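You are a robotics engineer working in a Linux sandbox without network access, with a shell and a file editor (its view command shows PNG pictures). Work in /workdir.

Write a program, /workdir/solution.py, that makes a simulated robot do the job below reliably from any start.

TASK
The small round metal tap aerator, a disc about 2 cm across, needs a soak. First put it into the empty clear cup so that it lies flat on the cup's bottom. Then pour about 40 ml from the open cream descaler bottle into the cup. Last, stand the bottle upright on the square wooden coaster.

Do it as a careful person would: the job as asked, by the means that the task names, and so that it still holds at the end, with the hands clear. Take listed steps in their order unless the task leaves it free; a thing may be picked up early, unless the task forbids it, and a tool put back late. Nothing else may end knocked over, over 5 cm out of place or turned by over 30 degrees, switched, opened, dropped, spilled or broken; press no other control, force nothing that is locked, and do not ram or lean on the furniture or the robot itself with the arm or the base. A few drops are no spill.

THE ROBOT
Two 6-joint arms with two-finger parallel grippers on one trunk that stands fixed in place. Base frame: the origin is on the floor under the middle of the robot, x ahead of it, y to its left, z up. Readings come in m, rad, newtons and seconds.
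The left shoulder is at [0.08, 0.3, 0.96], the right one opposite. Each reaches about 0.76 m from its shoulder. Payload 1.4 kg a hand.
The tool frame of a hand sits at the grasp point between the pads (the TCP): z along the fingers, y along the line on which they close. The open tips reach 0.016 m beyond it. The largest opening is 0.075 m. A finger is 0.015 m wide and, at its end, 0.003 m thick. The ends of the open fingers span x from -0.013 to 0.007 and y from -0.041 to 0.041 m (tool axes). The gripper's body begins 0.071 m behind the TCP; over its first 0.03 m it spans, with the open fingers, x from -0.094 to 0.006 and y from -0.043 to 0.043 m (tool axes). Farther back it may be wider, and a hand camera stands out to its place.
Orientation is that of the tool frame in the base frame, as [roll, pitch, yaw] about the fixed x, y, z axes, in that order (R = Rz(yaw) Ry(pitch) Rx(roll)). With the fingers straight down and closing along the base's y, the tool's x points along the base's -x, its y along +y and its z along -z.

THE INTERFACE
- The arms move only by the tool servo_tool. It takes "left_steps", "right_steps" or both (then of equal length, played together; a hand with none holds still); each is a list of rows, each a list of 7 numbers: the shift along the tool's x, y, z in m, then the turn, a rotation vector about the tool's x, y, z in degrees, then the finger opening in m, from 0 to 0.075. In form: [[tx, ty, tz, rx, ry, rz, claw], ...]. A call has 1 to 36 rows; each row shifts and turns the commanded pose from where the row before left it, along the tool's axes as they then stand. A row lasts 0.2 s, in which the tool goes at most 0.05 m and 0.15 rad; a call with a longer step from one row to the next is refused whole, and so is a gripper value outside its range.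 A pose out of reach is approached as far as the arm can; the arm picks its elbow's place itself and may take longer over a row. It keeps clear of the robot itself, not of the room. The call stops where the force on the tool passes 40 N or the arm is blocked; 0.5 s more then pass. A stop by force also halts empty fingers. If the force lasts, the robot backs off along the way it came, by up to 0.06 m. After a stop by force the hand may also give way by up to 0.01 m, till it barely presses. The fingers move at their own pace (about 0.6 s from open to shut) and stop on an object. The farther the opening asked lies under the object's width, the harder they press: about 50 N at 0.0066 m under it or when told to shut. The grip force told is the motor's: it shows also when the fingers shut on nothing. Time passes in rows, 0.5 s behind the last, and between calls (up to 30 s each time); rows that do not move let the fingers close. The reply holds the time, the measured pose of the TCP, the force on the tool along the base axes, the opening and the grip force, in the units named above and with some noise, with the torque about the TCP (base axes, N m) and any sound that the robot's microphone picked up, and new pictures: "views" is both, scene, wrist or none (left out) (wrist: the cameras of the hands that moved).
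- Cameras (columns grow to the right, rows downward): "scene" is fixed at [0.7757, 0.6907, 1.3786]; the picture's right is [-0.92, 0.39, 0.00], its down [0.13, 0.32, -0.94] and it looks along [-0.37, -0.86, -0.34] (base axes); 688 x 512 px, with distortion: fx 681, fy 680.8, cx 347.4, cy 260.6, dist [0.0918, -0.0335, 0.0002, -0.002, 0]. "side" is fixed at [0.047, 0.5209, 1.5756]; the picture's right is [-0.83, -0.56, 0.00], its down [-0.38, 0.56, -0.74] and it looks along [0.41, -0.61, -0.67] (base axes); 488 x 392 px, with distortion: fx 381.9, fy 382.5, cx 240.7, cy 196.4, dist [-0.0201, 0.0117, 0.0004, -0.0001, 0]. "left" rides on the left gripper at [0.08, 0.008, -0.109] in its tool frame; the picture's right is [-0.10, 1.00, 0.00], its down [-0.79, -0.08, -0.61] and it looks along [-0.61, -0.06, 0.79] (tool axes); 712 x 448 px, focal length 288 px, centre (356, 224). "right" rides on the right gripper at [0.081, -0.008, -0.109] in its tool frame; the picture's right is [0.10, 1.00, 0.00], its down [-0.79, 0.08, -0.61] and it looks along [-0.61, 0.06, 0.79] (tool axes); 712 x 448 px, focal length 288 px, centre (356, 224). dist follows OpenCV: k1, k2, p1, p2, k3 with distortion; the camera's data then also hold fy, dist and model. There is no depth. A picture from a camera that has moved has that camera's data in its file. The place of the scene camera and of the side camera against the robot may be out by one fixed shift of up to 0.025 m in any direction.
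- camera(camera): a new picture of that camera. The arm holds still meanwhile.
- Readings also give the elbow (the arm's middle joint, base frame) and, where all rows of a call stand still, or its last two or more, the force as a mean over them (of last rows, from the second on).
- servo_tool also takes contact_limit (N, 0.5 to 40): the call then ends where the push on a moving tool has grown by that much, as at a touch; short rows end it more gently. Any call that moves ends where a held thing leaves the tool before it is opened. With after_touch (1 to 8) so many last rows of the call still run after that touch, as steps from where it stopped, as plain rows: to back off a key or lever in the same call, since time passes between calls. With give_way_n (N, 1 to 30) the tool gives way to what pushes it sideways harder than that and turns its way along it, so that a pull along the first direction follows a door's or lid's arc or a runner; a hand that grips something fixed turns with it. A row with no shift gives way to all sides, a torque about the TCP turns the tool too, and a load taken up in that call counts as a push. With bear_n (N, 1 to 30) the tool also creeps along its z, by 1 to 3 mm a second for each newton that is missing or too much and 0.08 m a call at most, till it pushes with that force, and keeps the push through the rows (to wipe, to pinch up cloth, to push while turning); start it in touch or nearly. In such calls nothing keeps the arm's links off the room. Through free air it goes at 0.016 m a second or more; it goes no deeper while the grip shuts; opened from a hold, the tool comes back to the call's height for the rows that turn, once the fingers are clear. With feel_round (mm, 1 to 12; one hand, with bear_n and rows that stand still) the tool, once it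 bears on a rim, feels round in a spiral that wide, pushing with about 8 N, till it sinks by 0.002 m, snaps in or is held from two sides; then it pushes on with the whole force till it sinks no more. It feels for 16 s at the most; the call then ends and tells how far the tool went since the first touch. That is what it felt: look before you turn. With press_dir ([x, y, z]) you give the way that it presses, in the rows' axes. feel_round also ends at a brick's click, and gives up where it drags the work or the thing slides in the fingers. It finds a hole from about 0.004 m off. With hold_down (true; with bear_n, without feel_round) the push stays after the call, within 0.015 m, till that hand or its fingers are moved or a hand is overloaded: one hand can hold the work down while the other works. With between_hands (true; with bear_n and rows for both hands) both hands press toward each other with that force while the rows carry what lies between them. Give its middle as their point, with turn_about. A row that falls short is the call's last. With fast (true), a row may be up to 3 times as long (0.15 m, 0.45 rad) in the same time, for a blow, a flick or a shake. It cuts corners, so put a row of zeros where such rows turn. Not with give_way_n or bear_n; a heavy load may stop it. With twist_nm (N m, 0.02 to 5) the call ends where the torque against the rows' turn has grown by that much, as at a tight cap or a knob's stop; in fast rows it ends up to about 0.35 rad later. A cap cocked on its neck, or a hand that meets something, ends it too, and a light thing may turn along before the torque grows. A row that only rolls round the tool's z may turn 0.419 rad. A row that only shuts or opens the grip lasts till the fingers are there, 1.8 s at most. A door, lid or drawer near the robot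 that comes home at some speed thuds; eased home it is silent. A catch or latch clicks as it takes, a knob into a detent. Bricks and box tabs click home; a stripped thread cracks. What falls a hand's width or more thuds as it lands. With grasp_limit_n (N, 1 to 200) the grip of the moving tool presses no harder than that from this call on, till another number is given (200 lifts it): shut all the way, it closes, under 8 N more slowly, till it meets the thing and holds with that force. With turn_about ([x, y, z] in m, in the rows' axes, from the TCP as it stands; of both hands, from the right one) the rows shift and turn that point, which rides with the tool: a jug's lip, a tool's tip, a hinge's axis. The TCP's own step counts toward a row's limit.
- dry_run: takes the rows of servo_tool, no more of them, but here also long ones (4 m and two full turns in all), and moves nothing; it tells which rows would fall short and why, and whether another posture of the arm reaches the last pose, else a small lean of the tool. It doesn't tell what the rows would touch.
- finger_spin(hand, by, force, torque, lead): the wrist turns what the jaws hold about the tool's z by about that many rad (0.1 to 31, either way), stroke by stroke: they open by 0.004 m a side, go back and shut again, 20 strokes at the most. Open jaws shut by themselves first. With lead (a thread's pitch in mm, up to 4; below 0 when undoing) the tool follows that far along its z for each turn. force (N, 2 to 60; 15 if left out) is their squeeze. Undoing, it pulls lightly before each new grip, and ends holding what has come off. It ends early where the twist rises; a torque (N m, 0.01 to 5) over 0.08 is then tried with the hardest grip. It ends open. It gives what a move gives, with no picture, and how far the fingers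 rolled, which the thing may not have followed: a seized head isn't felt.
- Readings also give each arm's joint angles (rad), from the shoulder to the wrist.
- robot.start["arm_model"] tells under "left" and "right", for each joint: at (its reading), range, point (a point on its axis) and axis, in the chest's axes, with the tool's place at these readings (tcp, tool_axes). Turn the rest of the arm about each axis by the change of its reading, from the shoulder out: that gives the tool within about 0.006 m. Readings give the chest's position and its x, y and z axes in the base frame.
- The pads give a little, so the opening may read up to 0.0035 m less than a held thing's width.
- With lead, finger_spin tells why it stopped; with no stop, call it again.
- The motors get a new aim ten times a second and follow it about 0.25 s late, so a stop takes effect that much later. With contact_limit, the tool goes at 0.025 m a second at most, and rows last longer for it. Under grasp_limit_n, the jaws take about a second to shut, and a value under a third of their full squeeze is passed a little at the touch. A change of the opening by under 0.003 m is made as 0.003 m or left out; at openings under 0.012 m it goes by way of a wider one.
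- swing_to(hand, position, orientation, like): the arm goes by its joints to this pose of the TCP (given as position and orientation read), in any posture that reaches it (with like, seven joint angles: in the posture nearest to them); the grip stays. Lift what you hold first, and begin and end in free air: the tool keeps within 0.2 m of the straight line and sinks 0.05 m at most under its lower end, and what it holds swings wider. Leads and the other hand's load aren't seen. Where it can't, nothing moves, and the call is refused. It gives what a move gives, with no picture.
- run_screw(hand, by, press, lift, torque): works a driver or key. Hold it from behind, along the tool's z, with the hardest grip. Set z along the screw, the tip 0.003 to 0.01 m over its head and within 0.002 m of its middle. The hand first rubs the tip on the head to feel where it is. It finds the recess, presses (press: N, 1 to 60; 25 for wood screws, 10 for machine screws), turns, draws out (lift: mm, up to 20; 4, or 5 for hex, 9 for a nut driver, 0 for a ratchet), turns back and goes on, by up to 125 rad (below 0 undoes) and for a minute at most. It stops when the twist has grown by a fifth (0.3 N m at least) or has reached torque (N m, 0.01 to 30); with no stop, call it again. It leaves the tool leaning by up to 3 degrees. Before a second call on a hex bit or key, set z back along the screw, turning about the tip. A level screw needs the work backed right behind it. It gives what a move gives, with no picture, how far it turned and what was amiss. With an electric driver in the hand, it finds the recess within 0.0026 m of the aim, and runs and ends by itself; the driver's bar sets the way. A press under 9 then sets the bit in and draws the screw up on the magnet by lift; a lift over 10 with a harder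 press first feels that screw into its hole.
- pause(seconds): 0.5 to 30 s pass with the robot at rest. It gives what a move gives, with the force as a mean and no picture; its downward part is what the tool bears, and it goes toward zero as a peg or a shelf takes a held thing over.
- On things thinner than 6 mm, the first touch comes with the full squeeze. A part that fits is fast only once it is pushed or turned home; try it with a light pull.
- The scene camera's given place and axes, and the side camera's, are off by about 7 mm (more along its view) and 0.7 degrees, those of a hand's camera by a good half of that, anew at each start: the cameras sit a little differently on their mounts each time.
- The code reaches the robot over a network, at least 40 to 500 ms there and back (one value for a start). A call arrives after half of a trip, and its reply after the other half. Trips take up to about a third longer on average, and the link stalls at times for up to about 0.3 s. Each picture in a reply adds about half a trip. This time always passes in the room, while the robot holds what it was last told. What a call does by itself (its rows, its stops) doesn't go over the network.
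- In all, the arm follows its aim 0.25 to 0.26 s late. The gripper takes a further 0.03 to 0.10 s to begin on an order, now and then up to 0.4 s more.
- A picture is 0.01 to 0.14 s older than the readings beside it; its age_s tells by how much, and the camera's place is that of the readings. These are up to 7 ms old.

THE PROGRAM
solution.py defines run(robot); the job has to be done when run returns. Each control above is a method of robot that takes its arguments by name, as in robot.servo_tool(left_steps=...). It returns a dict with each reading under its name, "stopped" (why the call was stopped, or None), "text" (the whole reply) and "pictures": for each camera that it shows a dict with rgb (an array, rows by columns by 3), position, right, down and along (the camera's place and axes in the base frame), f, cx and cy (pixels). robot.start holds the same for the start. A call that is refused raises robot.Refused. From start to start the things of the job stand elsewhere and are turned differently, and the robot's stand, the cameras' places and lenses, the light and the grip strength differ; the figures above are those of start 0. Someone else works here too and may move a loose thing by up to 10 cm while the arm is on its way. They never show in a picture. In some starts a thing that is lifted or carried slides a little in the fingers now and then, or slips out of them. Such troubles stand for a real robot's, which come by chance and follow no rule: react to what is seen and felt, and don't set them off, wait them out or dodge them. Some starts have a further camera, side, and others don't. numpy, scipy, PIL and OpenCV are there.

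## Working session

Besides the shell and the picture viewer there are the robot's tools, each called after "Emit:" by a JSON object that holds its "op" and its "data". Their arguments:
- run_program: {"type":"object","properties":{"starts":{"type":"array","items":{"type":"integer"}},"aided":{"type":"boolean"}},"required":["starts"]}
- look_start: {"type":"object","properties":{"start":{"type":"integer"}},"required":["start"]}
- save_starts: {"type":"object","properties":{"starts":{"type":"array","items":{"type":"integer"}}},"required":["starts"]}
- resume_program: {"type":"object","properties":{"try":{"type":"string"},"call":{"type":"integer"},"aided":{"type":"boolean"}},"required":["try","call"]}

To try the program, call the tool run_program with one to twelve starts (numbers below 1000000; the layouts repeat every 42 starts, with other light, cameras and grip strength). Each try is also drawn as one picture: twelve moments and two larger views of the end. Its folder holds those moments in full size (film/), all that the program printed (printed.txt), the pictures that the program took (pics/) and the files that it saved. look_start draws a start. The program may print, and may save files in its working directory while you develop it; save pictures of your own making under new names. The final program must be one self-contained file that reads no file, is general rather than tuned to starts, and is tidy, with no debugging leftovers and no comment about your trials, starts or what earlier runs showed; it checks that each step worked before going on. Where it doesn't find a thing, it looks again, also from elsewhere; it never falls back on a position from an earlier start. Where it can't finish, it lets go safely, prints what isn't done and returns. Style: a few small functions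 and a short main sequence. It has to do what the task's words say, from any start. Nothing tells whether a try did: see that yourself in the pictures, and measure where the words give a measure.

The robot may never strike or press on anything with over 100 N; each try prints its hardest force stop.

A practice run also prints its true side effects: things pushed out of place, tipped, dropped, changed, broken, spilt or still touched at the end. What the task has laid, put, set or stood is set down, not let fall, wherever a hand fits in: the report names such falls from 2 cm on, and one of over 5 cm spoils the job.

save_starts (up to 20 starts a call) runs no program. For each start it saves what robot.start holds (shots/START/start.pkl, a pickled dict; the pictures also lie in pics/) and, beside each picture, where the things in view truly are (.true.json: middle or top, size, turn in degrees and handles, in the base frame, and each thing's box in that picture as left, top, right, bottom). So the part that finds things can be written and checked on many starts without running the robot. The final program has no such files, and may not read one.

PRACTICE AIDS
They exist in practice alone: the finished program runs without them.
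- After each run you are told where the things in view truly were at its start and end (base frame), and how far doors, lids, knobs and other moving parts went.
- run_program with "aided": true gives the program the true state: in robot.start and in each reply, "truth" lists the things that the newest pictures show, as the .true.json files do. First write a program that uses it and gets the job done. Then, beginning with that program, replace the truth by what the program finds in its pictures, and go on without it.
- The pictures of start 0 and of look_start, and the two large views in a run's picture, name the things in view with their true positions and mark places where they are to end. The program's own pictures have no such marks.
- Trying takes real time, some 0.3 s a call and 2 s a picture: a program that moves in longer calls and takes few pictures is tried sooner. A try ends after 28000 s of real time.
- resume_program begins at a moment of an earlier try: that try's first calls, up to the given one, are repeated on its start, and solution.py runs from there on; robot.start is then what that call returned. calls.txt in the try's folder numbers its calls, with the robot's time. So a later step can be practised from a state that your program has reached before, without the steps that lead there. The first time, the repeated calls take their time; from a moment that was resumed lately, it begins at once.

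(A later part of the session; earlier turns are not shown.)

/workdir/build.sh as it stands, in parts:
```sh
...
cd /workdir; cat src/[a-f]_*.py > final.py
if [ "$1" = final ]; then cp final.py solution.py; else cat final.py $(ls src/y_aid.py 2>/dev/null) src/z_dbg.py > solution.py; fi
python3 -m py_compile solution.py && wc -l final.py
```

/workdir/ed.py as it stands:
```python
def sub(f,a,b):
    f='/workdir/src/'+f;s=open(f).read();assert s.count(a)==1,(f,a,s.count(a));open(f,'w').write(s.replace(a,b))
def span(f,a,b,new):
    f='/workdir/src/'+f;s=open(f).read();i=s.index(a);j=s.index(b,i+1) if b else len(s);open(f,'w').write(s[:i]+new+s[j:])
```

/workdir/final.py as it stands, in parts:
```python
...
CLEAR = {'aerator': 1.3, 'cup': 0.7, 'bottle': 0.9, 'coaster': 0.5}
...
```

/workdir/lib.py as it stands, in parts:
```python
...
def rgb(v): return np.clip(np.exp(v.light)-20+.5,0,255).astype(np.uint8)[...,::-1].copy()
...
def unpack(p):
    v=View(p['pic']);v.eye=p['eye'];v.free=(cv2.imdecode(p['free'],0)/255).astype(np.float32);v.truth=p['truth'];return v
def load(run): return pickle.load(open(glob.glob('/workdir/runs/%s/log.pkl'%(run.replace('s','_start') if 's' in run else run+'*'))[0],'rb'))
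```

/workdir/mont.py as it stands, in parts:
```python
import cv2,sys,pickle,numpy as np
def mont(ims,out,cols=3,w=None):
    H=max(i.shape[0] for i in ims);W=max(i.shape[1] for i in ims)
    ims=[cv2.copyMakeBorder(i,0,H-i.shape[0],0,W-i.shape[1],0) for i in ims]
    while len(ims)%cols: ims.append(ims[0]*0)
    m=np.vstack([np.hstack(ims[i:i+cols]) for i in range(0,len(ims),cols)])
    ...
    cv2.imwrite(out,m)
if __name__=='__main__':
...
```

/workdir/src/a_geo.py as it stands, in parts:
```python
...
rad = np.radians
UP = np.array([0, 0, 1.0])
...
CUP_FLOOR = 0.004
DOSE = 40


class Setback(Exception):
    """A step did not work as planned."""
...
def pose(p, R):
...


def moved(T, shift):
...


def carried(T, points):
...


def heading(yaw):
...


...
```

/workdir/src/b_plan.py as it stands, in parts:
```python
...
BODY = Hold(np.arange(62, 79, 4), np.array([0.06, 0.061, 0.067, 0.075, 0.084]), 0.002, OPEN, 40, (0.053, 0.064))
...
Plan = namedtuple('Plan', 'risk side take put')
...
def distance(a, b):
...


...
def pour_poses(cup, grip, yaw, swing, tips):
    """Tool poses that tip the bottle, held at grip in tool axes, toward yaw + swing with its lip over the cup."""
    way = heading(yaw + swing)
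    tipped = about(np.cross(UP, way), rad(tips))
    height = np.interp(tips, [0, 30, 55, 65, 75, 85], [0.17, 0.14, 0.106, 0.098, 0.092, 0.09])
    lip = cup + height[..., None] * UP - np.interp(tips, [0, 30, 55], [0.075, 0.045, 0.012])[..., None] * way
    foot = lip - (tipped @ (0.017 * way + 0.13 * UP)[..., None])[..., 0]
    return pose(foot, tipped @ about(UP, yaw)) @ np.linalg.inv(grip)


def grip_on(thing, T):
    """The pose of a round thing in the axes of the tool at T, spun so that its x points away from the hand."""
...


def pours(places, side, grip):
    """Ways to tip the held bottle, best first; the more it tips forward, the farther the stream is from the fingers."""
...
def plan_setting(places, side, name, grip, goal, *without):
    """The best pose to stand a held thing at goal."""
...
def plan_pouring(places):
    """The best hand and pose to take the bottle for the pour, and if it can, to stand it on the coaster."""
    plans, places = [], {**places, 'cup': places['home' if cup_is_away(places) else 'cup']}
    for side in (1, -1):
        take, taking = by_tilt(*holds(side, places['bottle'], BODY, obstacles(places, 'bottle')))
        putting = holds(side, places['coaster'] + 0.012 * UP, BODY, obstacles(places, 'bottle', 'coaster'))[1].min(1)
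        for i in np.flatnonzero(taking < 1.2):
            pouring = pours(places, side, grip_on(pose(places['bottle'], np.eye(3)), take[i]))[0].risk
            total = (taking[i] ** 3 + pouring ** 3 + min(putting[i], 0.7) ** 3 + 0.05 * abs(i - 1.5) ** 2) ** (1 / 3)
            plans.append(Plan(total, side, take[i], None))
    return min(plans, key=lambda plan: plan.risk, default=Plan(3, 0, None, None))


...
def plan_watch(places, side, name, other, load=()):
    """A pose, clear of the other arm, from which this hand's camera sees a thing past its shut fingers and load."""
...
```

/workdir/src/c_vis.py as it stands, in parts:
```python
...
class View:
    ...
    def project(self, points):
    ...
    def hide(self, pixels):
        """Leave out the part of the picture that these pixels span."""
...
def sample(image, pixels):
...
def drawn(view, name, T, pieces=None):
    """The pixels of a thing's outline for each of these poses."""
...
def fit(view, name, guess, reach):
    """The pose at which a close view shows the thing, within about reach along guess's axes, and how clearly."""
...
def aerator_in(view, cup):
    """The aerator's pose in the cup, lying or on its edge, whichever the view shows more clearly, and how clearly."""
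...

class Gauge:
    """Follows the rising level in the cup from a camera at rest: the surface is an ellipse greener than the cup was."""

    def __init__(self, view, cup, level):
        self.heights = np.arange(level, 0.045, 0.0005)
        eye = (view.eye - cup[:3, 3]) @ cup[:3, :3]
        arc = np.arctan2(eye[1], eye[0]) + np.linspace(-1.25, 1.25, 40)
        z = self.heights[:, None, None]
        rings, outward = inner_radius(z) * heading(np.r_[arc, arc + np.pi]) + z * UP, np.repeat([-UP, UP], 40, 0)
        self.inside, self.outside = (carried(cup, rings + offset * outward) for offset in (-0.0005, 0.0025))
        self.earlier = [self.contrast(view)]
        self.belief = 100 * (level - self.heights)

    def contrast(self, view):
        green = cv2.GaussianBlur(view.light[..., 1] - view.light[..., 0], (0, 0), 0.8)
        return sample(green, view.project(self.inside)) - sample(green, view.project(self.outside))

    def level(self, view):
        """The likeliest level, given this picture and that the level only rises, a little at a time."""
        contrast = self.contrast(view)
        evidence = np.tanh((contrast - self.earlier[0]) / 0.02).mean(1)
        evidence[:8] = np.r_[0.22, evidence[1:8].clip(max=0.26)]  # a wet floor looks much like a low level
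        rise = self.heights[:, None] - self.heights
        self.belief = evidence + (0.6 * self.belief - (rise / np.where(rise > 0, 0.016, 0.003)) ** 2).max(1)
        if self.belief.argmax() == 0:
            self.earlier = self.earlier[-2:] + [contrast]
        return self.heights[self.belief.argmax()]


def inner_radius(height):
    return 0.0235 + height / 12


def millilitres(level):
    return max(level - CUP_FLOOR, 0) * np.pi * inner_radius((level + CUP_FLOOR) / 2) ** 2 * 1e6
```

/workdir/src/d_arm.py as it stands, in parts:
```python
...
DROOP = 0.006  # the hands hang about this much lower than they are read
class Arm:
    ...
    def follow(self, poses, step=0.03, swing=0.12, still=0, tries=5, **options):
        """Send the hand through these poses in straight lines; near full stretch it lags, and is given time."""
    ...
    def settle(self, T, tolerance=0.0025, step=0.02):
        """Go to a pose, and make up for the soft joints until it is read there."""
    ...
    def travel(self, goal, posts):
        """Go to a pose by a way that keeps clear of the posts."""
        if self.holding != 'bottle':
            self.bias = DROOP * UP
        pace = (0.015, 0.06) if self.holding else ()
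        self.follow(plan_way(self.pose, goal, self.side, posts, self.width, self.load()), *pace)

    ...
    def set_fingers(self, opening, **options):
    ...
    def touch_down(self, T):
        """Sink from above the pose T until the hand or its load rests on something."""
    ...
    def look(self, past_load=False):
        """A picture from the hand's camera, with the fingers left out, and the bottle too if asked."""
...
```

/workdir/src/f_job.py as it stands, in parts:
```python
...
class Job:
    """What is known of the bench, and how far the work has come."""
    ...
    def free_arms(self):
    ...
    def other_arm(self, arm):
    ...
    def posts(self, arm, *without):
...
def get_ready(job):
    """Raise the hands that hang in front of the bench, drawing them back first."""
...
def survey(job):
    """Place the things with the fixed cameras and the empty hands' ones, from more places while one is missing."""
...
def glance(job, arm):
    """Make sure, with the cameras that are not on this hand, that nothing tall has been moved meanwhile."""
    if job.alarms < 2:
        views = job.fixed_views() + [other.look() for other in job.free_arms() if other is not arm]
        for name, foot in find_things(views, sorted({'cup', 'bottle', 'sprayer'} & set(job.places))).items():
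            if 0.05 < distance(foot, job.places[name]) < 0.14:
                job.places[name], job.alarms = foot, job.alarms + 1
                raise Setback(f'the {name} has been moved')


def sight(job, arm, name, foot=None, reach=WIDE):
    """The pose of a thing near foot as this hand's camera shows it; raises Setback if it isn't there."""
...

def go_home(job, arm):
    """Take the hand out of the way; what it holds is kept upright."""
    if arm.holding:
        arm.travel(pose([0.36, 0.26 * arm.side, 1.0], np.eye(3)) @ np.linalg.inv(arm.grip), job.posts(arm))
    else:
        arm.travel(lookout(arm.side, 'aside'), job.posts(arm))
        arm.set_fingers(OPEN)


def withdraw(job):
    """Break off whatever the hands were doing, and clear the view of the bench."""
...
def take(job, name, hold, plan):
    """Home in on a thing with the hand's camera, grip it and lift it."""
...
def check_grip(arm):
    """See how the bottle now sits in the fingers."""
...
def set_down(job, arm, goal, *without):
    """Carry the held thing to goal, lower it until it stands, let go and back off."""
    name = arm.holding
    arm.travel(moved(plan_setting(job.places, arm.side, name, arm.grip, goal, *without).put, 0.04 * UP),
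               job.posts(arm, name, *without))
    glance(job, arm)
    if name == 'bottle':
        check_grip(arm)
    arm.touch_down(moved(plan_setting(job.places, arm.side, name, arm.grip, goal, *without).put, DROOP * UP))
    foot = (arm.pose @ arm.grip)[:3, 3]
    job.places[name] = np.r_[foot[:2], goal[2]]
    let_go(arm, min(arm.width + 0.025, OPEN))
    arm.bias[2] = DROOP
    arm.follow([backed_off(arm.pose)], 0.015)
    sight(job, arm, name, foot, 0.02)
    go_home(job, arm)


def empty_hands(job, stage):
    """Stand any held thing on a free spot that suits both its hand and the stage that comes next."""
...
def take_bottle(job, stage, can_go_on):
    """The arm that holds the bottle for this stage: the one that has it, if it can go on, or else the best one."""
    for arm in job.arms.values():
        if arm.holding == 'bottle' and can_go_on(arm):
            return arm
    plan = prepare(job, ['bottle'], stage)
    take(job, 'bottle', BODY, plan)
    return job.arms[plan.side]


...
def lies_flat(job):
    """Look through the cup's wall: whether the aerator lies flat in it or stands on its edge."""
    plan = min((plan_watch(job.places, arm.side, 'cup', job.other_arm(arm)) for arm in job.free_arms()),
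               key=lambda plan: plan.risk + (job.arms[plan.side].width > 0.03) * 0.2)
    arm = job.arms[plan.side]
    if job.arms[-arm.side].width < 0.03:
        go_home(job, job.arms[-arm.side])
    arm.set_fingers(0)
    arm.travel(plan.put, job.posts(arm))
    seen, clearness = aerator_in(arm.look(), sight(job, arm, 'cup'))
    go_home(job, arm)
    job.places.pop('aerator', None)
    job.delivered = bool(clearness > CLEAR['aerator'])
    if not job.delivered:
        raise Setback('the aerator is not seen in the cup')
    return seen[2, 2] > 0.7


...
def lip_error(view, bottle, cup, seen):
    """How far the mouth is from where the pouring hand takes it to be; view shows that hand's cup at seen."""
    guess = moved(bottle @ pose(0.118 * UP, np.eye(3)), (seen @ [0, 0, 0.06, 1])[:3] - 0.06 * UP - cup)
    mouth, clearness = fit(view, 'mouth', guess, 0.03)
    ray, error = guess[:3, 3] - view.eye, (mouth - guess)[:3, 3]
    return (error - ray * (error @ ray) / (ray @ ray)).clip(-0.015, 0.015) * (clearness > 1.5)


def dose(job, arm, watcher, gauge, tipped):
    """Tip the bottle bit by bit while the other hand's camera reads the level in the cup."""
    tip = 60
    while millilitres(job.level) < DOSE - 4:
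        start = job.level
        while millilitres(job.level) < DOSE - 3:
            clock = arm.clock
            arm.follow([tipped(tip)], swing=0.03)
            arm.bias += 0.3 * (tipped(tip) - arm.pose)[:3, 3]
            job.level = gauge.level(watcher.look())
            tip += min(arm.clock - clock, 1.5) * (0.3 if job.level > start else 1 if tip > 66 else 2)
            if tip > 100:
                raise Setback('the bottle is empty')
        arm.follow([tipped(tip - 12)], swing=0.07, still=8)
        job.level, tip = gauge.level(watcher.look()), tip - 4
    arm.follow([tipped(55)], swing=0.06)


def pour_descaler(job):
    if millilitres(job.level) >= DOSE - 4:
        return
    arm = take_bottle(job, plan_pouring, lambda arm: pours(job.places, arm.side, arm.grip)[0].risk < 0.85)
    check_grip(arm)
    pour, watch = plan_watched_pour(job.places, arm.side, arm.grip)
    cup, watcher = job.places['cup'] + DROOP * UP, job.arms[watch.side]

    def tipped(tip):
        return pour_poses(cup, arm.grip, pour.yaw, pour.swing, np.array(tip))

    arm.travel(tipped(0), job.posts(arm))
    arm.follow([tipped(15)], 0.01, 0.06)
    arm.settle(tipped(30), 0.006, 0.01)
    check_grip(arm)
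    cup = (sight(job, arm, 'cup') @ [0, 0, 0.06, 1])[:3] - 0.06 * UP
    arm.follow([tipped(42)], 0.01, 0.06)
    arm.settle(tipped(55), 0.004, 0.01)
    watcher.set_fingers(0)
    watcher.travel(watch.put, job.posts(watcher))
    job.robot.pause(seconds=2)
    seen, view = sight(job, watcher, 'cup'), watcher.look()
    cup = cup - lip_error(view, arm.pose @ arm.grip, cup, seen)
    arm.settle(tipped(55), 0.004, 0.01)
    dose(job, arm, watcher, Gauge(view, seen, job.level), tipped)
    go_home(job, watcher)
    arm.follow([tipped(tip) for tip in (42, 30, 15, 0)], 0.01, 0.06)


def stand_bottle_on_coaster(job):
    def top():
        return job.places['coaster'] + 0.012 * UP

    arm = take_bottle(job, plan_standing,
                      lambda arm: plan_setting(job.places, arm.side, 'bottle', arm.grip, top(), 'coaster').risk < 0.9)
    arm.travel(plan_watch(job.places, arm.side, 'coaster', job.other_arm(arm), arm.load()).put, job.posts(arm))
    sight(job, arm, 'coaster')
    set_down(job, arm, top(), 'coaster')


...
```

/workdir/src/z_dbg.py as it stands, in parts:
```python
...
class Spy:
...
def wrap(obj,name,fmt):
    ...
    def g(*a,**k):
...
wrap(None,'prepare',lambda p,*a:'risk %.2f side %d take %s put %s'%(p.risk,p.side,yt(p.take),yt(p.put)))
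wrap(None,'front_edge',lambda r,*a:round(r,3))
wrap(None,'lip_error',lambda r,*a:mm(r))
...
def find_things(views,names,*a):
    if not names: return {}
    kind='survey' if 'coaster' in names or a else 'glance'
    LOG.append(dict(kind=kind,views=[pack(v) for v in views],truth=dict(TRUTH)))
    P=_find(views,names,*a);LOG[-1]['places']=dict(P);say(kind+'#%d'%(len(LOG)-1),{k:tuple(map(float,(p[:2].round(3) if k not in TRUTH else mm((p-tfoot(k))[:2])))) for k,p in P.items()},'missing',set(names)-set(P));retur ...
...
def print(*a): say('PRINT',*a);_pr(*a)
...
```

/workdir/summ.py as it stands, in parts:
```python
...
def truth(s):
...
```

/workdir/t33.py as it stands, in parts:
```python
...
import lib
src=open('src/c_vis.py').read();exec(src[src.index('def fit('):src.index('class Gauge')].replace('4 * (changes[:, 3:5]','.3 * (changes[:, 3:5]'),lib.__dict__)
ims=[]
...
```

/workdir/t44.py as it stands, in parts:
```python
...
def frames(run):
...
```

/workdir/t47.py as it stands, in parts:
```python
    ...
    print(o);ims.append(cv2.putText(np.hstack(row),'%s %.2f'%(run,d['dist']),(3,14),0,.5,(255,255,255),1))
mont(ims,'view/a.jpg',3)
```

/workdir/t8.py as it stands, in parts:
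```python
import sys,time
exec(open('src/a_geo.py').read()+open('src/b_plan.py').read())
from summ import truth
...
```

```bash
cd /workdir; cat /tmp/a.txt /tmp/b.txt | sort -n | cut -c1-230
```

```text
 1 [1.07: aerator R 118 mm 0.33] INS R 0.11 22/29 17/32 POU R 0.30 18/70 pour 0.16 span 0.358 watch 0.10 0.24 coa 0.00 11s
 2 [0.90: aerator R 156 mm 0.89] INS R 0.16 22/29 31/32 POU R 0.25 -42/66 pour 0.08 span 0.434 watch 0.10 0.24 coa 0.00 15s
 5 [0.89: aerator L 78 mm 0.93] INS L 0.25 -15/29 -25/29 POU R 0.42 -6/70 pour 0.07 span 0.463 watch 0.11 0.24 coa 0.02 17s
 9 [4.49: cup L 158 mm 0.84] INS L 0.69 -65/35 -28/32 RET L 0.40 -26/66 19 [0.87: bottle R 243 mm 0.02] POU L 0.65 -29/74 pour 0.61 span 0.491 watch 0.33 0.33 coa 0.00 20s
16 [3.97: cup L 194 mm 0.55] [0.90: aerator L 231 mm 0.98] INS R 0.13 55/29 33/32 RET L 0.41 -5/62 19 POU L 0.73 -36/78 pour 0.14 span 0.464 watch 0.32 0.28 coa 0.00 39s
19 [3.34: cup L 171 mm 0.21] INS L 0.63 0/35 -16/32 RET L 0.00 -12/58 20 POU L 0.71 -26/66 pour 0.62 span 0.466 watch 0.60 0.40 coa 1.46 22s
20 [1.86: cup L 94 mm 0.42] [1.43: bottle L 55 mm 0.00] INS L 0.92 -11/40 -13/32 RET L 0.00 -12/45 0 POU L 0.38 -28/70 pour 0.28 span 0.446 watch 0.33 0.33 coa 0.57 16s
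21 [4.78: bottle L 138 mm 0.00] [4.78: cup R 193 mm 0.64] [1.24: aerator L 244 mm 0.80] [1.03: cup R 360 mm 0.39] INS R 0.55 25/29 -3/32 RET R 0.59 25/66 20 POU R 0.53 6/70 pour 0.49 span 0.493 watch 0.50 0.40 coa 0.01 61s
25 [1.59: bottle R 91 mm 0.83] [1.59: cup L 44 mm 0.00] [1.23: aerator L 52 mm 0.86] INS L 0.68 -21/37 -25/32 RET L 0.00 -26/45 0 POU R 0.24 2/66 pour 0.19 span 0.459 watch 0.20 0.28 coa 0.00 48s
```

```bash
cd /workdir; (timeout 560 python3 t8.py $(seq 0 2 31) > /tmp/a.txt &  timeout 560 python3 t8.py $(seq 1 2 31) > /tmp/b.txt; wait); cat /tmp/a.txt /tmp/b.txt | sort -n | cut -c1-250
```

```text
 0 [1.69: cup L 74 mm 0.01] INS L 0.00 -41/29 -22/32 RET R 0.00 34/58 0 POU R 0.26 -16/66 pour 0.28 span 0.469 watch 0.20 0.28 coa 0.04 17s
 1 [1.07: aerator R 118 mm 0.33] INS R 0.11 22/29 17/32 POU R 0.30 18/70 pour 0.16 span 0.358 watch 0.10 0.24 coa 0.00 15s
 2 [0.90: aerator R 156 mm 0.89] INS R 0.16 22/29 31/32 POU R 0.25 -42/66 pour 0.08 span 0.434 watch 0.10 0.24 coa 0.00 18s
 3 INS L 0.85 -33/32 -21/29 POU L 0.67 -8/74 pour 0.00 span 0.452 watch 0.40 0.24 coa 0.00 1s
 4 INS L 0.70 -8/37 -24/32 POU R 0.62 20/74 pour 0.01 span 0.474 watch 0.10 0.24 coa 0.00 1s
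 5 [0.89: aerator L 78 mm 0.93] INS L 0.25 -15/29 -25/29 POU R 0.42 -6/70 pour 0.07 span 0.463 watch 0.11 0.24 coa 0.02 20s
 6 [2.42: cup R 150 mm 0.01] INS L 0.45 7/27 -30/29 RET R 0.01 14/54 0 POU R 0.60 -38/62 pour 0.14 span 0.472 watch 0.37 0.33 coa 0.00 22s
 7 INS R 0.75 37/40 28/32 POU R 0.49 -18/70 pour 0.07 span 0.419 watch 0.23 0.24 coa 0.30 1s
 8 [3.13: cup L 142 mm 0.13] INS L 0.05 19/27 -16/29 RET L 0.00 -14/58 20 [0.97: bottle R 77 mm 0.00] POU L 0.25 -49/66 pour 0.50 span 0.460 watch 0.46 0.33 coa 0.00 28s
 9 [4.49: cup L 158 mm 0.84] INS L 0.69 -65/35 -28/32 RET L 0.40 -26/66 19 [0.87: bottle R 243 mm 0.02] POU L 0.65 -29/74 pour 0.61 span 0.491 watch 0.33 0.33 coa 0.00 24s
10 [1.78: cup R 81 mm 0.00] INS R 0.68 37/37 22/32 RET L 0.00 -34/54 0 [0.91: bottle L 164 mm 0.00] POU R 0.24 6/66 pour 0.19 span 0.449 watch 0.40 0.24 coa 0.00 19s
11 INS L 0.02 5/25 -39/27 POU L 0.24 -49/66 pour 0.16 span 0.358 watch 0.10 0.24 coa 0.00 1s
12 [1.44: aerator L 197 mm 0.74] INS R 0.50 8/35 29/32 POU R 0.56 20/62 pour 0.19 span 0.398 watch 0.24 0.28 coa 0.00 23s
13 INS R 0.00 40/20 24/22 POU R 0.24 -6/66 pour 0.16 span 0.337 watch 0.12 0.24 coa 0.00 1s
14 INS L 0.72 -16/27 -21/25 POU L 0.26 -11/66 pour 0.08 span 0.455 watch 0.17 0.24 coa 0.00 1s
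15 [2.35: cup L 182 mm 0.13] INS L 0.17 -61/29 -29/32 RET L 0.02 1/54 0 [1.11: bottle R 79 mm 0.00] POU L 0.24 -29/66 pour 0.24 span 0.450 watch 0.43 0.33 coa 0.19 24s
16 [3.97: cup L 194 mm 0.55] [0.90: aerator L 231 mm 0.98] INS R 0.13 55/29 33/32 RET L 0.41 -5/62 19 POU L 0.73 -36/78 pour 0.14 span 0.464 watch 0.32 0.28 coa 0.00 40s
17 [1.36: aerator L 158 mm 0.66] INS L 0.07 -6/30 -18/32 POU R 0.40 30/70 pour 0.15 span 0.423 watch 0.10 0.24 coa 0.00 16s
18 [1.15: cup L 88 mm 0.14] INS L 0.11 9/29 -16/32 RET L 0.01 2/42 0 POU L 0.24 -28/66 pour 0.18 span 0.436 watch 0.36 0.33 coa 0.00 15s
19 [3.34: cup L 171 mm 0.21] INS L 0.63 0/35 -16/32 RET L 0.00 -12/58 20 POU L 0.71 -26/66 pour 0.62 span 0.466 watch 0.60 0.40 coa 1.46 26s
20 [1.86: cup L 94 mm 0.42] [1.43: bottle L 55 mm 0.00] INS L 0.92 -11/40 -13/32 RET L 0.00 -12/45 0 POU L 0.38 -28/70 pour 0.28 span 0.446 watch 0.33 0.33 coa 0.57 17s
21 [4.78: bottle L 138 mm 0.00] [4.78: cup R 193 mm 0.64] [1.24: aerator L 244 mm 0.80] [1.03: cup R 360 mm 0.39] INS R 0.55 25/29 -3/32 RET R 0.59 25/66 20 POU R 0.53 6/70 pour 0.49 span 0.493 watch 0.50 0.40 coa 0.01 60s
22 [1.10: cup L 77 mm 0.00] INS L 0.39 -24/25 -20/27 RET L 0.00 -21/42 0 POU R 0.33 17/70 pour 0.14 span 0.458 watch 0.15 0.24 coa 0.01 15s
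23 [0.95: cup L 55 mm 0.00] INS L 0.61 -24/37 -32/32 RET L 0.00 -29/42 0 POU R 0.56 16/62 pour 0.07 span 0.470 watch 0.15 0.24 coa 0.00 12s
24 [1.79: aerator L 138 mm 1.07] INS L 0.16 -8/29 -28/32 [1.01: bottle R 88 mm 0.10] POU R 0.25 -1/66 pour 0.07 span 0.473 watch 0.15 0.24 coa 0.00 25s
25 [1.59: bottle R 91 mm 0.83] [1.59: cup L 44 mm 0.00] [1.23: aerator L 52 mm 0.86] INS L 0.68 -21/37 -25/32 RET L 0.00 -26/45 0 POU R 0.24 2/66 pour 0.19 span 0.459 watch 0.20 0.28 coa 0.00 52s
26 INS L 0.42 -4/35 -30/32 POU R 0.45 21/70 pour 0.26 span 0.388 watch 0.13 0.24 coa 0.00 1s
27 INS L 0.53 -9/25 -19/32 POU L 0.24 -35/66 pour 0.15 span 0.390 watch 0.14 0.24 coa 0.00 1s
28 [2.50: cup L 98 mm 0.00] INS L 0.65 -46/35 -25/32 RET L 0.00 -23/54 0 POU R 0.67 9/74 pour 0.54 span 0.494 watch 0.20 0.28 coa 0.00 13s
29 [1.65: cup R 61 mm 0.00] INS R 0.15 20/30 19/32 RET R 0.00 19/45 0 POU R 0.25 -39/66 pour 0.12 span 0.449 watch 0.24 0.28 coa 0.00 16s
30 [2.24: cup L 158 mm 0.07] [0.97: aerator L 74 mm 1.02] INS L 0.10 3/29 -32/32 RET L 0.07 -31/58 0 POU R 0.24 15/66 pour 0.15 span 0.443 watch 0.20 0.28 coa 0.00 47s
31 [3.03: cup L 114 mm 0.00] [1.35: aerator L 223 mm 0.57] INS L 0.15 -15/29 -19/32 RET L 0.00 -20/54 20 [0.86: bottle R 96 mm 0.00] POU L 0.45 -30/70 pour 0.20 span 0.472 watch 0.51 0.33 coa 0.64 60s
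```

```bash
cd /workdir; cat > t48.py <<'E'
from lib import *
ims=[]
for run in sys.argv[1:]:
    L=load(run);k=[i for i,e in enumerate(L) if e.get('name')=='coaster'][-1]
    for e in L[k:]:
        if e['kind']=='fit':
            v=unpack(e['view']);ims.append(cv2.putText(cv2.resize(rgb(v)[::-1,::-1],None,fx=.7,fy=.7,interpolation=cv2.INTER_AREA),run+e['name'],(3,14),0,.5,(255,0,0),2))
mont(ims,'view/a.jpg',3)
E
python3 t48.py 044s9 019s7 019s0
```

```text
(no output)
```

View /workdir/view/a.jpg

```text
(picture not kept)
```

```bash
cd /workdir; cp -r src src_bak_1430; cat > /tmp/e1.py <<'E'
import sys;sys.path.insert(0,'/workdir')
from ed import *
span('c_vis.py','class Gauge:','def inner_radius','''class Gauge:
    """Follows the rising level in the cup from a camera at rest: the surface is a greenish ellipse with a dark edge."""

    def __init__(self, view, cup, level):
        self.heights = np.arange(level, 0.045, 0.0005)
        eye = (view.eye - cup[:3, 3]) @ cup[:3, :3]
        arc = np.arctan2(eye[1], eye[0]) + np.linspace(-1.25, 1.25, 40)
        z = self.heights[:, None, None]
        ring, outward = inner_radius(z) * heading(np.r_[arc, arc + np.pi]) + z * UP, np.repeat([-UP, UP], 40, 0)
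        self.rings = [carried(cup, ring + offset * outward) for offset in (-0.002, -0.001, 0, 0.002, 0.003)]
        self.earlier = [self.contrasts(view)]
        self.belief = 100 * (level - self.heights)

    def contrasts(self, view):
        """Along the surface's edge, for each level: how much greener it is within, and how dark the edge is."""
        light = cv2.GaussianBlur(view.light, (0, 0), 0.6)
        rings = np.array([sample(light, view.project(ring)) for ring in self.rings])
        green, bright = rings[..., 1] - rings[..., 0], rings.mean(-1)
        return np.array([25 * (green[1] + green[2] - green[3] - green[4]), 5 * (bright[0] - 2 * bright[2] + bright[3])])

    def level(self, view):
        """The likeliest level, given this picture and that the level only rises, a little at a time."""
        contrasts = self.contrasts(view)
        green, dark = np.tanh(contrasts - self.earlier[0])
        evidence = 0.2 * green[:, :40].mean(1) + 0.8 * green[:, 40:].mean(1) + 0.4 * dark.mean(1)
        evidence[:8] = np.r_[0.28, evidence[1:8].clip(max=0.32)]  # a wet floor looks much like a low level
        rise = self.heights[:, None] - self.heights
        self.belief = evidence + (0.6 * self.belief - (rise / np.where(rise > 0, 0.016, 0.003)) ** 2).max(1)
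        if self.belief.argmax() == 0:
            self.earlier = self.earlier[-2:] + [contrasts]
        return self.heights[self.belief.argmax()]


''')
sub('b_plan.py',"""    lip = cup + height[..., None] * UP - np.interp(tips, [0, 30, 55], [0.075, 0.045, 0.012])[..., None] * way
""","""    short = np.interp(tips, [0, 30, 55, 72], [0.075, 0.045, 0.012, 0.004])
    lip = cup + height[..., None] * UP - short[..., None] * way
""")
sub('b_plan.py',"pouring = pours(places, side, grip_on(pose(places['bottle'], np.eye(3)), take[i]))[0].risk","pouring = 1.2 * pours(places, side, grip_on(pose(places['bottle'], np.eye(3)), take[i]))[0].risk")
sub('a_geo.py',"DOSE = 40\n","DOSE = 40\nFLOW = 7.6  # ml that leave the bottle for each further degree of tipping\n")
sub('d_arm.py',"""        if self.holding != 'bottle':
            self.bias = DROOP * UP
""","""        self.bias = UP * (self.bias[2] if self.holding == 'bottle' else DROOP)
""")
sub('f_job.py',"(clearness > 1.5)","(clearness > 1.1)")
span('f_job.py','def dose(','def pour_descaler','''def dose(job, arm, watcher, gauge, tipped):
    """Tip the bottle bit by bit while the other hand's camera reads the level; each reading limits the tipping."""
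    tip, limit, dry = 60, 100, job.level
    for _ in range(4):
        start = max(job.level, 0.01)
        while millilitres(job.level) < DOSE - 2 and tip < limit:
            clock = arm.clock
            arm.follow([tipped(tip)], swing=0.03)
            arm.bias += 0.25 * (tipped(tip) - arm.pose)[:3, 3] * (tip < 75)
            job.level = gauge.level(watcher.look())
            if job.level > start:
                limit = min(limit, tip + 0.7 + (DOSE - millilitres(job.level)) / FLOW)
            tip += min(arm.clock - clock, 1.5) * (0.3 if job.level > dry else 1 if tip > 66 else 2)
        arm.follow([tipped(tip - 12)], swing=0.07, still=8)
        job.level = [gauge.level(watcher.look()) for _ in range(2)][-1]
        if millilitres(job.level) >= DOSE - 4:
            return arm.follow([tipped(55)], swing=0.06)
        tip, limit = tip - 1.5, min(tip + (DOSE - millilitres(job.level)) / FLOW, 100)
    raise Setback('too little has come out of the bottle')


''')
sub('f_job.py',"""    if name == 'bottle':
        check_grip(arm)
    arm.touch_down(moved(plan_setting(job.places, arm.side, name, arm.grip, goal, *without).put, DROOP * UP))
""","""    if name == 'bottle':
        check_grip(arm)
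    put = moved(plan_setting(job.places, arm.side, name, arm.grip, goal, *without).put, DROOP * UP)
    arm.settle(moved(put, 0.024 * UP), 0.005, 0.01)
    arm.touch_down(put)
""")
sub('f_job.py',"sorted({'cup', 'bottle', 'sprayer'} & set(job.places))","sorted({'cup', 'bottle', 'coaster', 'sprayer'} & set(job.places))")
sub('f_job.py',"that nothing tall has been moved meanwhile","that nothing large has been moved meanwhile")
sub('f_job.py',"if arm.holding == 'bottle' and can_go_on(arm):","if arm.holding == 'bottle' and arm.width > BODY.widths[0] and can_go_on(arm):")
sub('f_job.py','''def go_home(job, arm):''','''def look_closely(job, name):
    """Bring the empty hand that can see a thing best near to it, its fingers shut; gives its arm."""
    plan = min((plan_watch(job.places, arm.side, name, job.other_arm(arm)) for arm in job.free_arms()),
               key=lambda plan: plan.risk + (job.arms[plan.side].width > 0.03) * 0.2)
    arm = job.arms[plan.side]
    if job.arms[-arm.side].width < 0.03:
        go_home(job, job.arms[-arm.side])
    arm.set_fingers(0)
    arm.travel(plan.put, job.posts(arm))
    return arm


def go_home(job, arm):''')
span('f_job.py',"    plan = min((plan_watch(job.places, arm.side, 'cup', job.other_arm(arm))","    seen, clearness = aerator_in(","    arm = look_closely(job, 'cup')\n")
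span('f_job.py','def stand_bottle_on_coaster',None,'''def stands_on_coaster(job):
    """Look whether the bottle stands upright with its whole foot on the coaster."""
    arm = look_closely(job, 'bottle')
    bottle, view = sight(job, arm, 'bottle'), arm.look()
    view.hide(drawn(view, 'bottle', bottle[None])[0])
    coaster, clearness = fit(view, 'coaster', moved(bottle, -0.012 * UP), (0.04, 0.04, 0.006))
    go_home(job, arm)
    offset = np.linalg.solve(coaster, bottle)
    return clearness > CLEAR['coaster'] and abs(offset[:2, 3]).max() < 0.02 and bottle[2, 2] > np.cos(rad(12))


def stand_bottle_on_coaster(job):
    def top():
        return job.places['coaster'] + 0.012 * UP

    def can_reach(arm):
        return plan_setting(job.places, arm.side, 'bottle', arm.grip, top(), 'coaster').risk < 0.9

    for _ in range(3):
        if 'bottle' in job.places and distance(job.places['bottle'], top()) < 0.05 and stands_on_coaster(job):
            return
        arm = take_bottle(job, plan_standing, can_reach)
        arm.travel(plan_watch(job.places, arm.side, 'coaster', job.other_arm(arm), arm.load()).put, job.posts(arm))
        sight(job, arm, 'coaster')
        set_down(job, arm, top(), 'coaster')
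    raise Setback('the bottle will not stand on the coaster')


# ---------------------------------------------------------------- the job

def give_up(job, steps):
    """Stand down what is held, take the hands away and tell what is left."""
    try:
        withdraw(job)
        empty_hands(job, lambda places: Plan(0, 0, None, None))
    except (Setback, job.robot.Refused) as setback:
        print('Could not clear up:', setback)
    print('Not done:', ', '.join(step.__name__.replace('_', ' ') for step in steps))


def run(robot):
    job = Job(robot)
    steps = [put_aerator_in_cup, pour_descaler, stand_bottle_on_coaster]
    for attempt in range(8):
        try:
            withdraw(job) if attempt else get_ready(job)
            survey(job)
            while steps:
                steps[0](job)
                steps.pop(0)
            return
        except (Setback, robot.Refused) as setback:
            print('Taking a fresh look, since', setback)
    give_up(job, steps)
''')
sub('z_dbg.py',"    kind='survey' if 'coaster' in names or a else 'glance'","    kind='survey' if 'cap' in names or a else 'glance'")
sub('z_dbg.py',"wrap(None,'front_edge'","wrap(None,'stands_on_coaster',lambda r,*a:(r,[TRUTH.get(k,{}).get('centre') for k in('bottle','coaster')]))\nwrap(None,'front_edge'")
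E
python3 /tmp/e1.py && ./build.sh
cat > t49.py <<'E'
from t44 import *
for run in sys.argv[1:]:
    T,V,lv=frames(run);g=Gauge(V[0],T,CUP_FLOOR);o=[]
    for v in V[1:]:
        l=g.level(v)
        if l>CUP_FLOOR or o: o.append('%d:%d'%(v.truth['bottle']['tilt'],millilitres(l)))
    print(run,'%.2f'%np.linalg.norm(V[0].eye-T[:3,3]),' '.join(o))
E
python3 t49.py 014s4 014s5 019s0 019s10 019s11 019s7 019s9 044s9
```

```text
1220 final.py
014s4 0.27 80:0 81:11 81:13 81:15 82:17 82:15 82:26 82:26 83:28 83:30 84:33 84:35 84:37 75:38
014s5 0.26 79:0 79:7 80:19 80:21 80:22 81:27 81:27 81:29 82:30 82:37 83:41 72:48
019s0 0.30 81:0 82:0 82:1 82:13 83:15 83:17 83:17 83:17 83:18 84:18 84:19 84:19 85:20 85:31 85:31 85:34 86:31 86:41 75:43
019s10 0.26 83:0 83:11 83:12 84:13 84:16 85:17 85:16 85:20 85:29 86:31 86:33 86:37 75:38
019s11 0.27 83:2 83:7 83:7 83:16 84:23 84:24 84:24 84:25 85:28 86:30 86:32 86:32 86:32 86:44 76:46
019s7 0.27 84:16 84:17 84:17 84:17 85:17 85:18 86:20 86:21 86:26 87:28 87:33 87:31 87:37 88:40 78:45
019s9 0.39 79:7 80:10 80:17 80:19 81:26 81:26 82:28 83:34 83:37 72:37
044s9 0.36 77:0 78:0 78:7 79:20 79:21 80:22 80:24 80:27 81:31 82:37 81:41 82:42 83:45 83:51 73:52
```

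Emit:
{"op": "run_program", "data": {"starts": [21,19,16,6,20,25,24,12,2,0,8,28], "aided": true}}

```text
start 21: the program ran to its end; ended at 790 s after 417 calls; force stops 0; side effects: none; picture: runs/045_start21/film.png
truly, at the start (base frame, m): tap aerator middle [0.682, 0.149, 0.906], turned -112.0 degrees; dosing cup middle [0.726, -0.06, 0.93], turned 105.0 degrees; descaler bottle middle [0.624, -0.12, 0.965], turned 111.0 degrees; split wooden coaster middle [0.694, -0.259, 0.906], turned -23.0 degrees; touch-up paint tray middle [0.58, 0.41, 0.91], turned -90.0 degrees; paint pad middle [0.58, 0.164, 0.927], turned -90.0 degrees; right tool drawer middle [0.686, -0.28, 0.761], slid to 0.0 (shut 0.0, open 0.336); left tool drawer middle [0.686, 0.38, 0.761], slid to 0.0 (shut 0.0, open 0.336); pressure sprayer middle [0.68, -0.457, 1.006], turned -90.0 degrees; trimmer battery middle [0.63, 0.55, 0.932], turned -90.0 degrees; glue gun switch middle [0.772, 0.312, 0.935], turned to -0.0 degrees (shut 0.0, open 40.0); glue gun middle [0.819, 0.3, 0.915], turned -90.0 degrees; sprayer vent key middle [0.726, -0.456, 1.056], slid to -0.0 (shut 0.0, open 0.003); sprayer pump handle middle [0.68, -0.456, 1.141], slid to -0.0 (shut 0.0, open 0.09); glue gun trigger middle [0.822, 0.317, 0.915], slid to -0.0 (shut 0.0, open 0.014)
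truly, at the end (base frame, m): tap aerator middle [0.721, -0.059, 0.91], turned -71.0 degrees; dosing cup middle [0.713, -0.061, 0.93], turned 107.0 degrees; descaler bottle middle [0.694, -0.263, 0.977], turned 95.0 degrees; split wooden coaster middle [0.694, -0.259, 0.906], turned -23.0 degrees; touch-up paint tray middle [0.58, 0.41, 0.91], turned -90.0 degrees; paint pad middle [0.58, 0.164, 0.927], turned -90.0 degrees; sprayer pump handle middle [0.68, -0.456, 1.141], slid to -0.0 (shut 0.0, open 0.09); sprayer thumb trigger middle [0.68, -0.518, 1.105], slid to -0.0 (shut 0.0, open 0.003); soap bar middle [0.266, -0.736, 1.0], turned -177.0 degrees; pressure sprayer middle [0.68, -0.457, 1.006], turned -90.0 degrees; soap bar middle [0.269, -0.736, 0.973], turned 179.0 degrees; toothpaste tube middle [0.146, -0.727, 1.03], turned -179.0 degrees
truly, parts that move: right tool drawer slides from 0 (shut) to 336 (open) mm: 0 at the start, 0 to 0 on the way, 0 at the end; left tool drawer slides from 0 (shut) to 336 (open) mm: 0 at the start, 0 to 0 on the way, 0 at the end; glue gun switch turns from 0 (shut) to 40 (open) degrees: -0 at the start, -0 to -0 on the way, -0 at the end; sprayer vent key slides from 0 (shut) to 3 (open) mm: -0 at the start, -0 to -0 on the way, -0 at the end; sprayer pump handle slides from 0 (shut) to 90 (open) mm: -0 at the start, -0 to -0 on the way, -0 at the end; glue gun trigger slides from 0 (shut) to 14 (open) mm: -0 at the start, -0 to -0 on the way, -0 at the end; sprayer thumb trigger slides from 0 (shut) to 3 (open) mm: -0 at the start, -0 to -0 on the way, -0 at the end; lantern battery bay spring contact slides from 0 (shut) to 4 (open) mm: -0 at the start, -0 to -0 on the way, -0 at the end
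Taking a fresh look, since the fingers missed the bottle
Taking a fresh look, since the sprayer has been moved
Taking a fresh look, since the sprayer has been moved

start 19: the program ran to its end; ended at 558 s after 293 calls; force stops 0; side effects: none; picture: runs/045_start19/film.png
truly, at the start (base frame, m): tap aerator middle [0.65, 0.222, 0.906], turned -129.0 degrees; dosing cup middle [0.722, 0.191, 0.93], turned -101.0 degrees; descaler bottle middle [0.679, -0.005, 0.965], turned -7.0 degrees; split wooden coaster middle [0.614, -0.167, 0.906], turned 84.0 degrees; paint pad middle [0.643, 0.32, 0.927], turned -90.0 degrees; touch-up paint tray middle [0.58, 0.51, 0.91], turned -90.0 degrees; right tool drawer middle [0.686, -0.18, 0.761], slid to 0.0 (shut 0.0, open 0.336); left tool drawer middle [0.686, 0.48, 0.761], slid to 0.0 (shut 0.0, open 0.336); pressure sprayer middle [0.743, -0.301, 1.006], turned -90.0 degrees; dish soap bottle flip lid middle [0.284, -0.632, 0.776], turned to -0.0 degrees (shut 0.0, open 150.0); soap bar middle [0.269, -0.636, 0.973], turned 179.0 degrees; soap bar middle [0.266, -0.636, 1.0], turned -177.0 degrees; glue gun switch middle [0.772, 0.412, 0.935], turned to -0.0 degrees (shut 0.0, open 40.0); glue gun middle [0.819, 0.4, 0.915], turned -90.0 degrees; dish soap bottle flip lid middle [0.285, -0.686, 0.776], turned to -0.0 degrees (shut 0.0, open 150.0); sprayer thumb trigger middle [0.743, -0.362, 1.105], slid to -0.0 (shut 0.0, open 0.003)
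truly, at the end (base frame, m): tap aerator middle [0.709, 0.208, 0.91], turned -132.0 degrees; dosing cup middle [0.72, 0.208, 0.93], turned -106.0 degrees; descaler bottle middle [0.631, -0.163, 0.977], turned -64.0 degrees; split wooden coaster middle [0.614, -0.167, 0.906], turned 84.0 degrees; soap bar middle [0.266, -0.636, 1.0], turned -177.0 degrees; soap bar middle [0.269, -0.636, 0.973], turned 179.0 degrees; toothpaste tube middle [0.146, -0.627, 1.03], turned -179.0 degrees; toothpaste tube middle [0.14, -0.673, 1.03], turned -176.0 degrees; paint pad middle [0.643, 0.32, 0.927], turned -90.0 degrees; touch-up paint tray middle [0.58, 0.51, 0.91], turned -90.0 degrees; soap bar middle [0.267, -0.706, 1.0], turned 179.0 degrees; shampoo bottle middle [0.032, -0.628, 1.061], turned -175.0 degrees; soap bar middle [0.268, -0.706, 0.973], turned 177.0 degrees; toothpaste tube middle [0.146, -0.719, 1.03], turned 177.0 degrees; sprayer pump handle middle [0.743, -0.3, 1.141], slid to -0.0 (shut 0.0, open 0.09); sprayer thumb trigger middle [0.743, -0.362, 1.105], slid to -0.0 (shut 0.0, open 0.003)
truly, parts that move: right tool drawer slides from 0 (shut) to 336 (open) mm: 0 at the start, 0 to 0 on the way, 0 at the end; left tool drawer slides from 0 (shut) to 336 (open) mm: 0 at the start, 0 to 0 on the way, 0 at the end; dish soap bottle flip lid turns from 0 (shut) to 150 (open) degrees: -0 at the start, -0 to -0 on the way, -0 at the end; glue gun switch turns from 0 (shut) to 40 (open) degrees: -0 at the start, -0 to -0 on the way, -0 at the end; dish soap bottle flip lid turns from 0 (shut) to 150 (open) degrees: -0 at the start, -0 to -0 on the way, -0 at the end; sprayer thumb trigger slides from 0 (shut) to 3 (open) mm: -0 at the start, -0 to -0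 on the way, -0 at the end; sprayer vent key slides from 0 (shut) to 3 (open) mm: -0 at the start, -0 to -0 on the way, -0 at the end; sprayer pump handle slides from 0 (shut) to 90 (open) mm: -0 at the start, -0 to -0 on the way, -0 at the end

start 16: the program ran to its end; ended at 401 s after 145 calls; force stops 0; side effects: none; picture: runs/045_start16/film.png
truly, at the start (base frame, m): tap aerator middle [0.604, 0.119, 0.906], turned 90.0 degrees; dosing cup middle [0.698, 0.025, 0.93], turned -166.0 degrees; descaler bottle middle [0.644, -0.136, 0.965], turned 124.0 degrees; split wooden coaster middle [0.491, -0.204, 0.906], turned 98.0 degrees; touch-up paint tray middle [0.53, 0.46, 0.91], turned -90.0 degrees; paint pad middle [0.53, 0.135, 0.927], turned -90.0 degrees; right tool drawer middle [0.636, -0.23, 0.761], slid to 0.0 (shut 0.0, open 0.336); left tool drawer middle [0.636, 0.43, 0.761], slid to 0.0 (shut 0.0, open 0.336); pressure sprayer middle [0.63, -0.486, 1.006], turned -90.0 degrees; glue gun switch middle [0.722, 0.362, 0.935], turned to -0.0 degrees (shut 0.0, open 40.0); glue gun middle [0.769, 0.35, 0.915], turned -90.0 degrees; trimmer battery middle [0.58, 0.6, 0.932], turned -90.0 degrees; sprayer vent key middle [0.676, -0.485, 1.056], slid to -0.0 (shut 0.0, open 0.003); glue gun trigger middle [0.772, 0.367, 0.915], slid to -0.0 (shut 0.0, open 0.014); sprayer pump handle middle [0.63, -0.485, 1.141], slid to -0.0 (shut 0.0, open 0.09); dish soap bottle flip lid middle [0.234, -0.682, 0.776], turned to -0.0 degrees (shut 0.0, open 150.0)
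truly, at the end (base frame, m): tap aerator middle [0.604, 0.119, 0.906], turned 90.0 degrees; dosing cup middle [0.766, 0.051, 0.93], turned -160.0 degrees; descaler bottle middle [0.644, -0.136, 0.965], turned 124.0 degrees; split wooden coaster middle [0.491, -0.204, 0.906], turned 98.0 degrees; touch-up paint tray middle [0.53, 0.46, 0.91], turned -90.0 degrees; sprayer pump handle middle [0.63, -0.485, 1.141], slid to -0.0 (shut 0.0, open 0.09); paint pad middle [0.53, 0.135, 0.927], turned -90.0 degrees; soap bar middle [0.216, -0.686, 1.0], turned -177.0 degrees; pressure sprayer middle [0.63, -0.486, 1.006], turned -90.0 degrees; sprayer thumb trigger middle [0.63, -0.547, 1.105], slid to -0.0 (shut 0.0, open 0.003); soap bar middle [0.219, -0.686, 0.973], turned 179.0 degrees; sprayer vent key middle [0.676, -0.485, 1.056], slid to -0.0 (shut 0.0, open 0.003); toothpaste tube middle [0.096, -0.677, 1.03], turned -179.0 degrees; trimmer battery middle [0.58, 0.6, 0.932], turned -90.0 degrees
truly, parts that move: right tool drawer slides from 0 (shut) to 336 (open) mm: 0 at the start, 0 to 0 on the way, 0 at the end; left tool drawer slides from 0 (shut) to 336 (open) mm: 0 at the start, 0 to 0 on the way, 0 at the end; glue gun switch turns from 0 (shut) to 40 (open) degrees: -0 at the start, -0 to -0 on the way, -0 at the end; sprayer vent key slides from 0 (shut) to 3 (open) mm: -0 at the start, -0 to -0 on the way, -0 at the end; glue gun trigger slides from 0 (shut) to 14 (open) mm: -0 at the start, -0 to -0 on the way, -0 at the end; sprayer pump handle slides from 0 (shut) to 90 (open) mm: -0 at the start, -0 to -0 on the way, -0 at the end; dish soap bottle flip lid turns from 0 (shut) to 150 (open) degrees: -0 at the start, -0 to -0 on the way, -0 at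 the end; sprayer thumb trigger slides from 0 (shut) to 3 (open) mm: -0 at the start, -0 to -0 on the way, -0 at the end
Taking a fresh look, since the cup is not where it was
Taking a fresh look, since there is no clear way to do it
Taking a fresh look, since there is no clear way to do it
Taking a fresh look, since there is no clear way to do it
Taking a fresh look, since there is no clear way to do it
Taking a fresh look, since there is no clear way to do it
Taking a fresh look, since there is no clear way to do it
Taking a fresh look, since there is no clear way to do it
Not done: put aerator in cup, pour descaler, stand bottle on coaster

start 6: the program ran to its end; ended at 461 s after 233 calls; force stops 0; side effects: none; picture: runs/045_start6/film.png
truly, at the start (base frame, m): tap aerator middle [0.425, 0.199, 0.906], turned 145.0 degrees; dosing cup middle [0.642, -0.05, 0.93], turned 131.0 degrees; descaler bottle middle [0.624, -0.234, 0.965], turned 94.0 degrees; split wooden coaster middle [0.505, -0.205, 0.906], turned -77.0 degrees; paint pad middle [0.48, 0.224, 0.927], turned -90.0 degrees; touch-up paint tray middle [0.48, 0.46, 0.91], turned -90.0 degrees; pressure sprayer middle [0.58, -0.397, 1.006], turned -90.0 degrees; right tool drawer middle [0.586, -0.23, 0.761], slid to 0.0 (shut 0.0, open 0.336); left tool drawer middle [0.586, 0.43, 0.761], slid to 0.0 (shut 0.0, open 0.336); glue gun switch middle [0.672, 0.362, 0.935], turned to -0.0 degrees (shut 0.0, open 40.0); sprayer vent key middle [0.626, -0.396, 1.056], slid to -0.0 (shut 0.0, open 0.003); trimmer battery middle [0.53, 0.6, 0.932], turned -90.0 degrees; sprayer pump handle middle [0.58, -0.396, 1.141], slid to -0.0 (shut 0.0, open 0.09); glue gun middle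 [0.719, 0.35, 0.915], turned -90.0 degrees; soap bar middle [0.169, -0.686, 0.973], turned 179.0 degrees; glue gun trigger middle [0.722, 0.367, 0.915], slid to -0.0 (shut 0.0, open 0.014)
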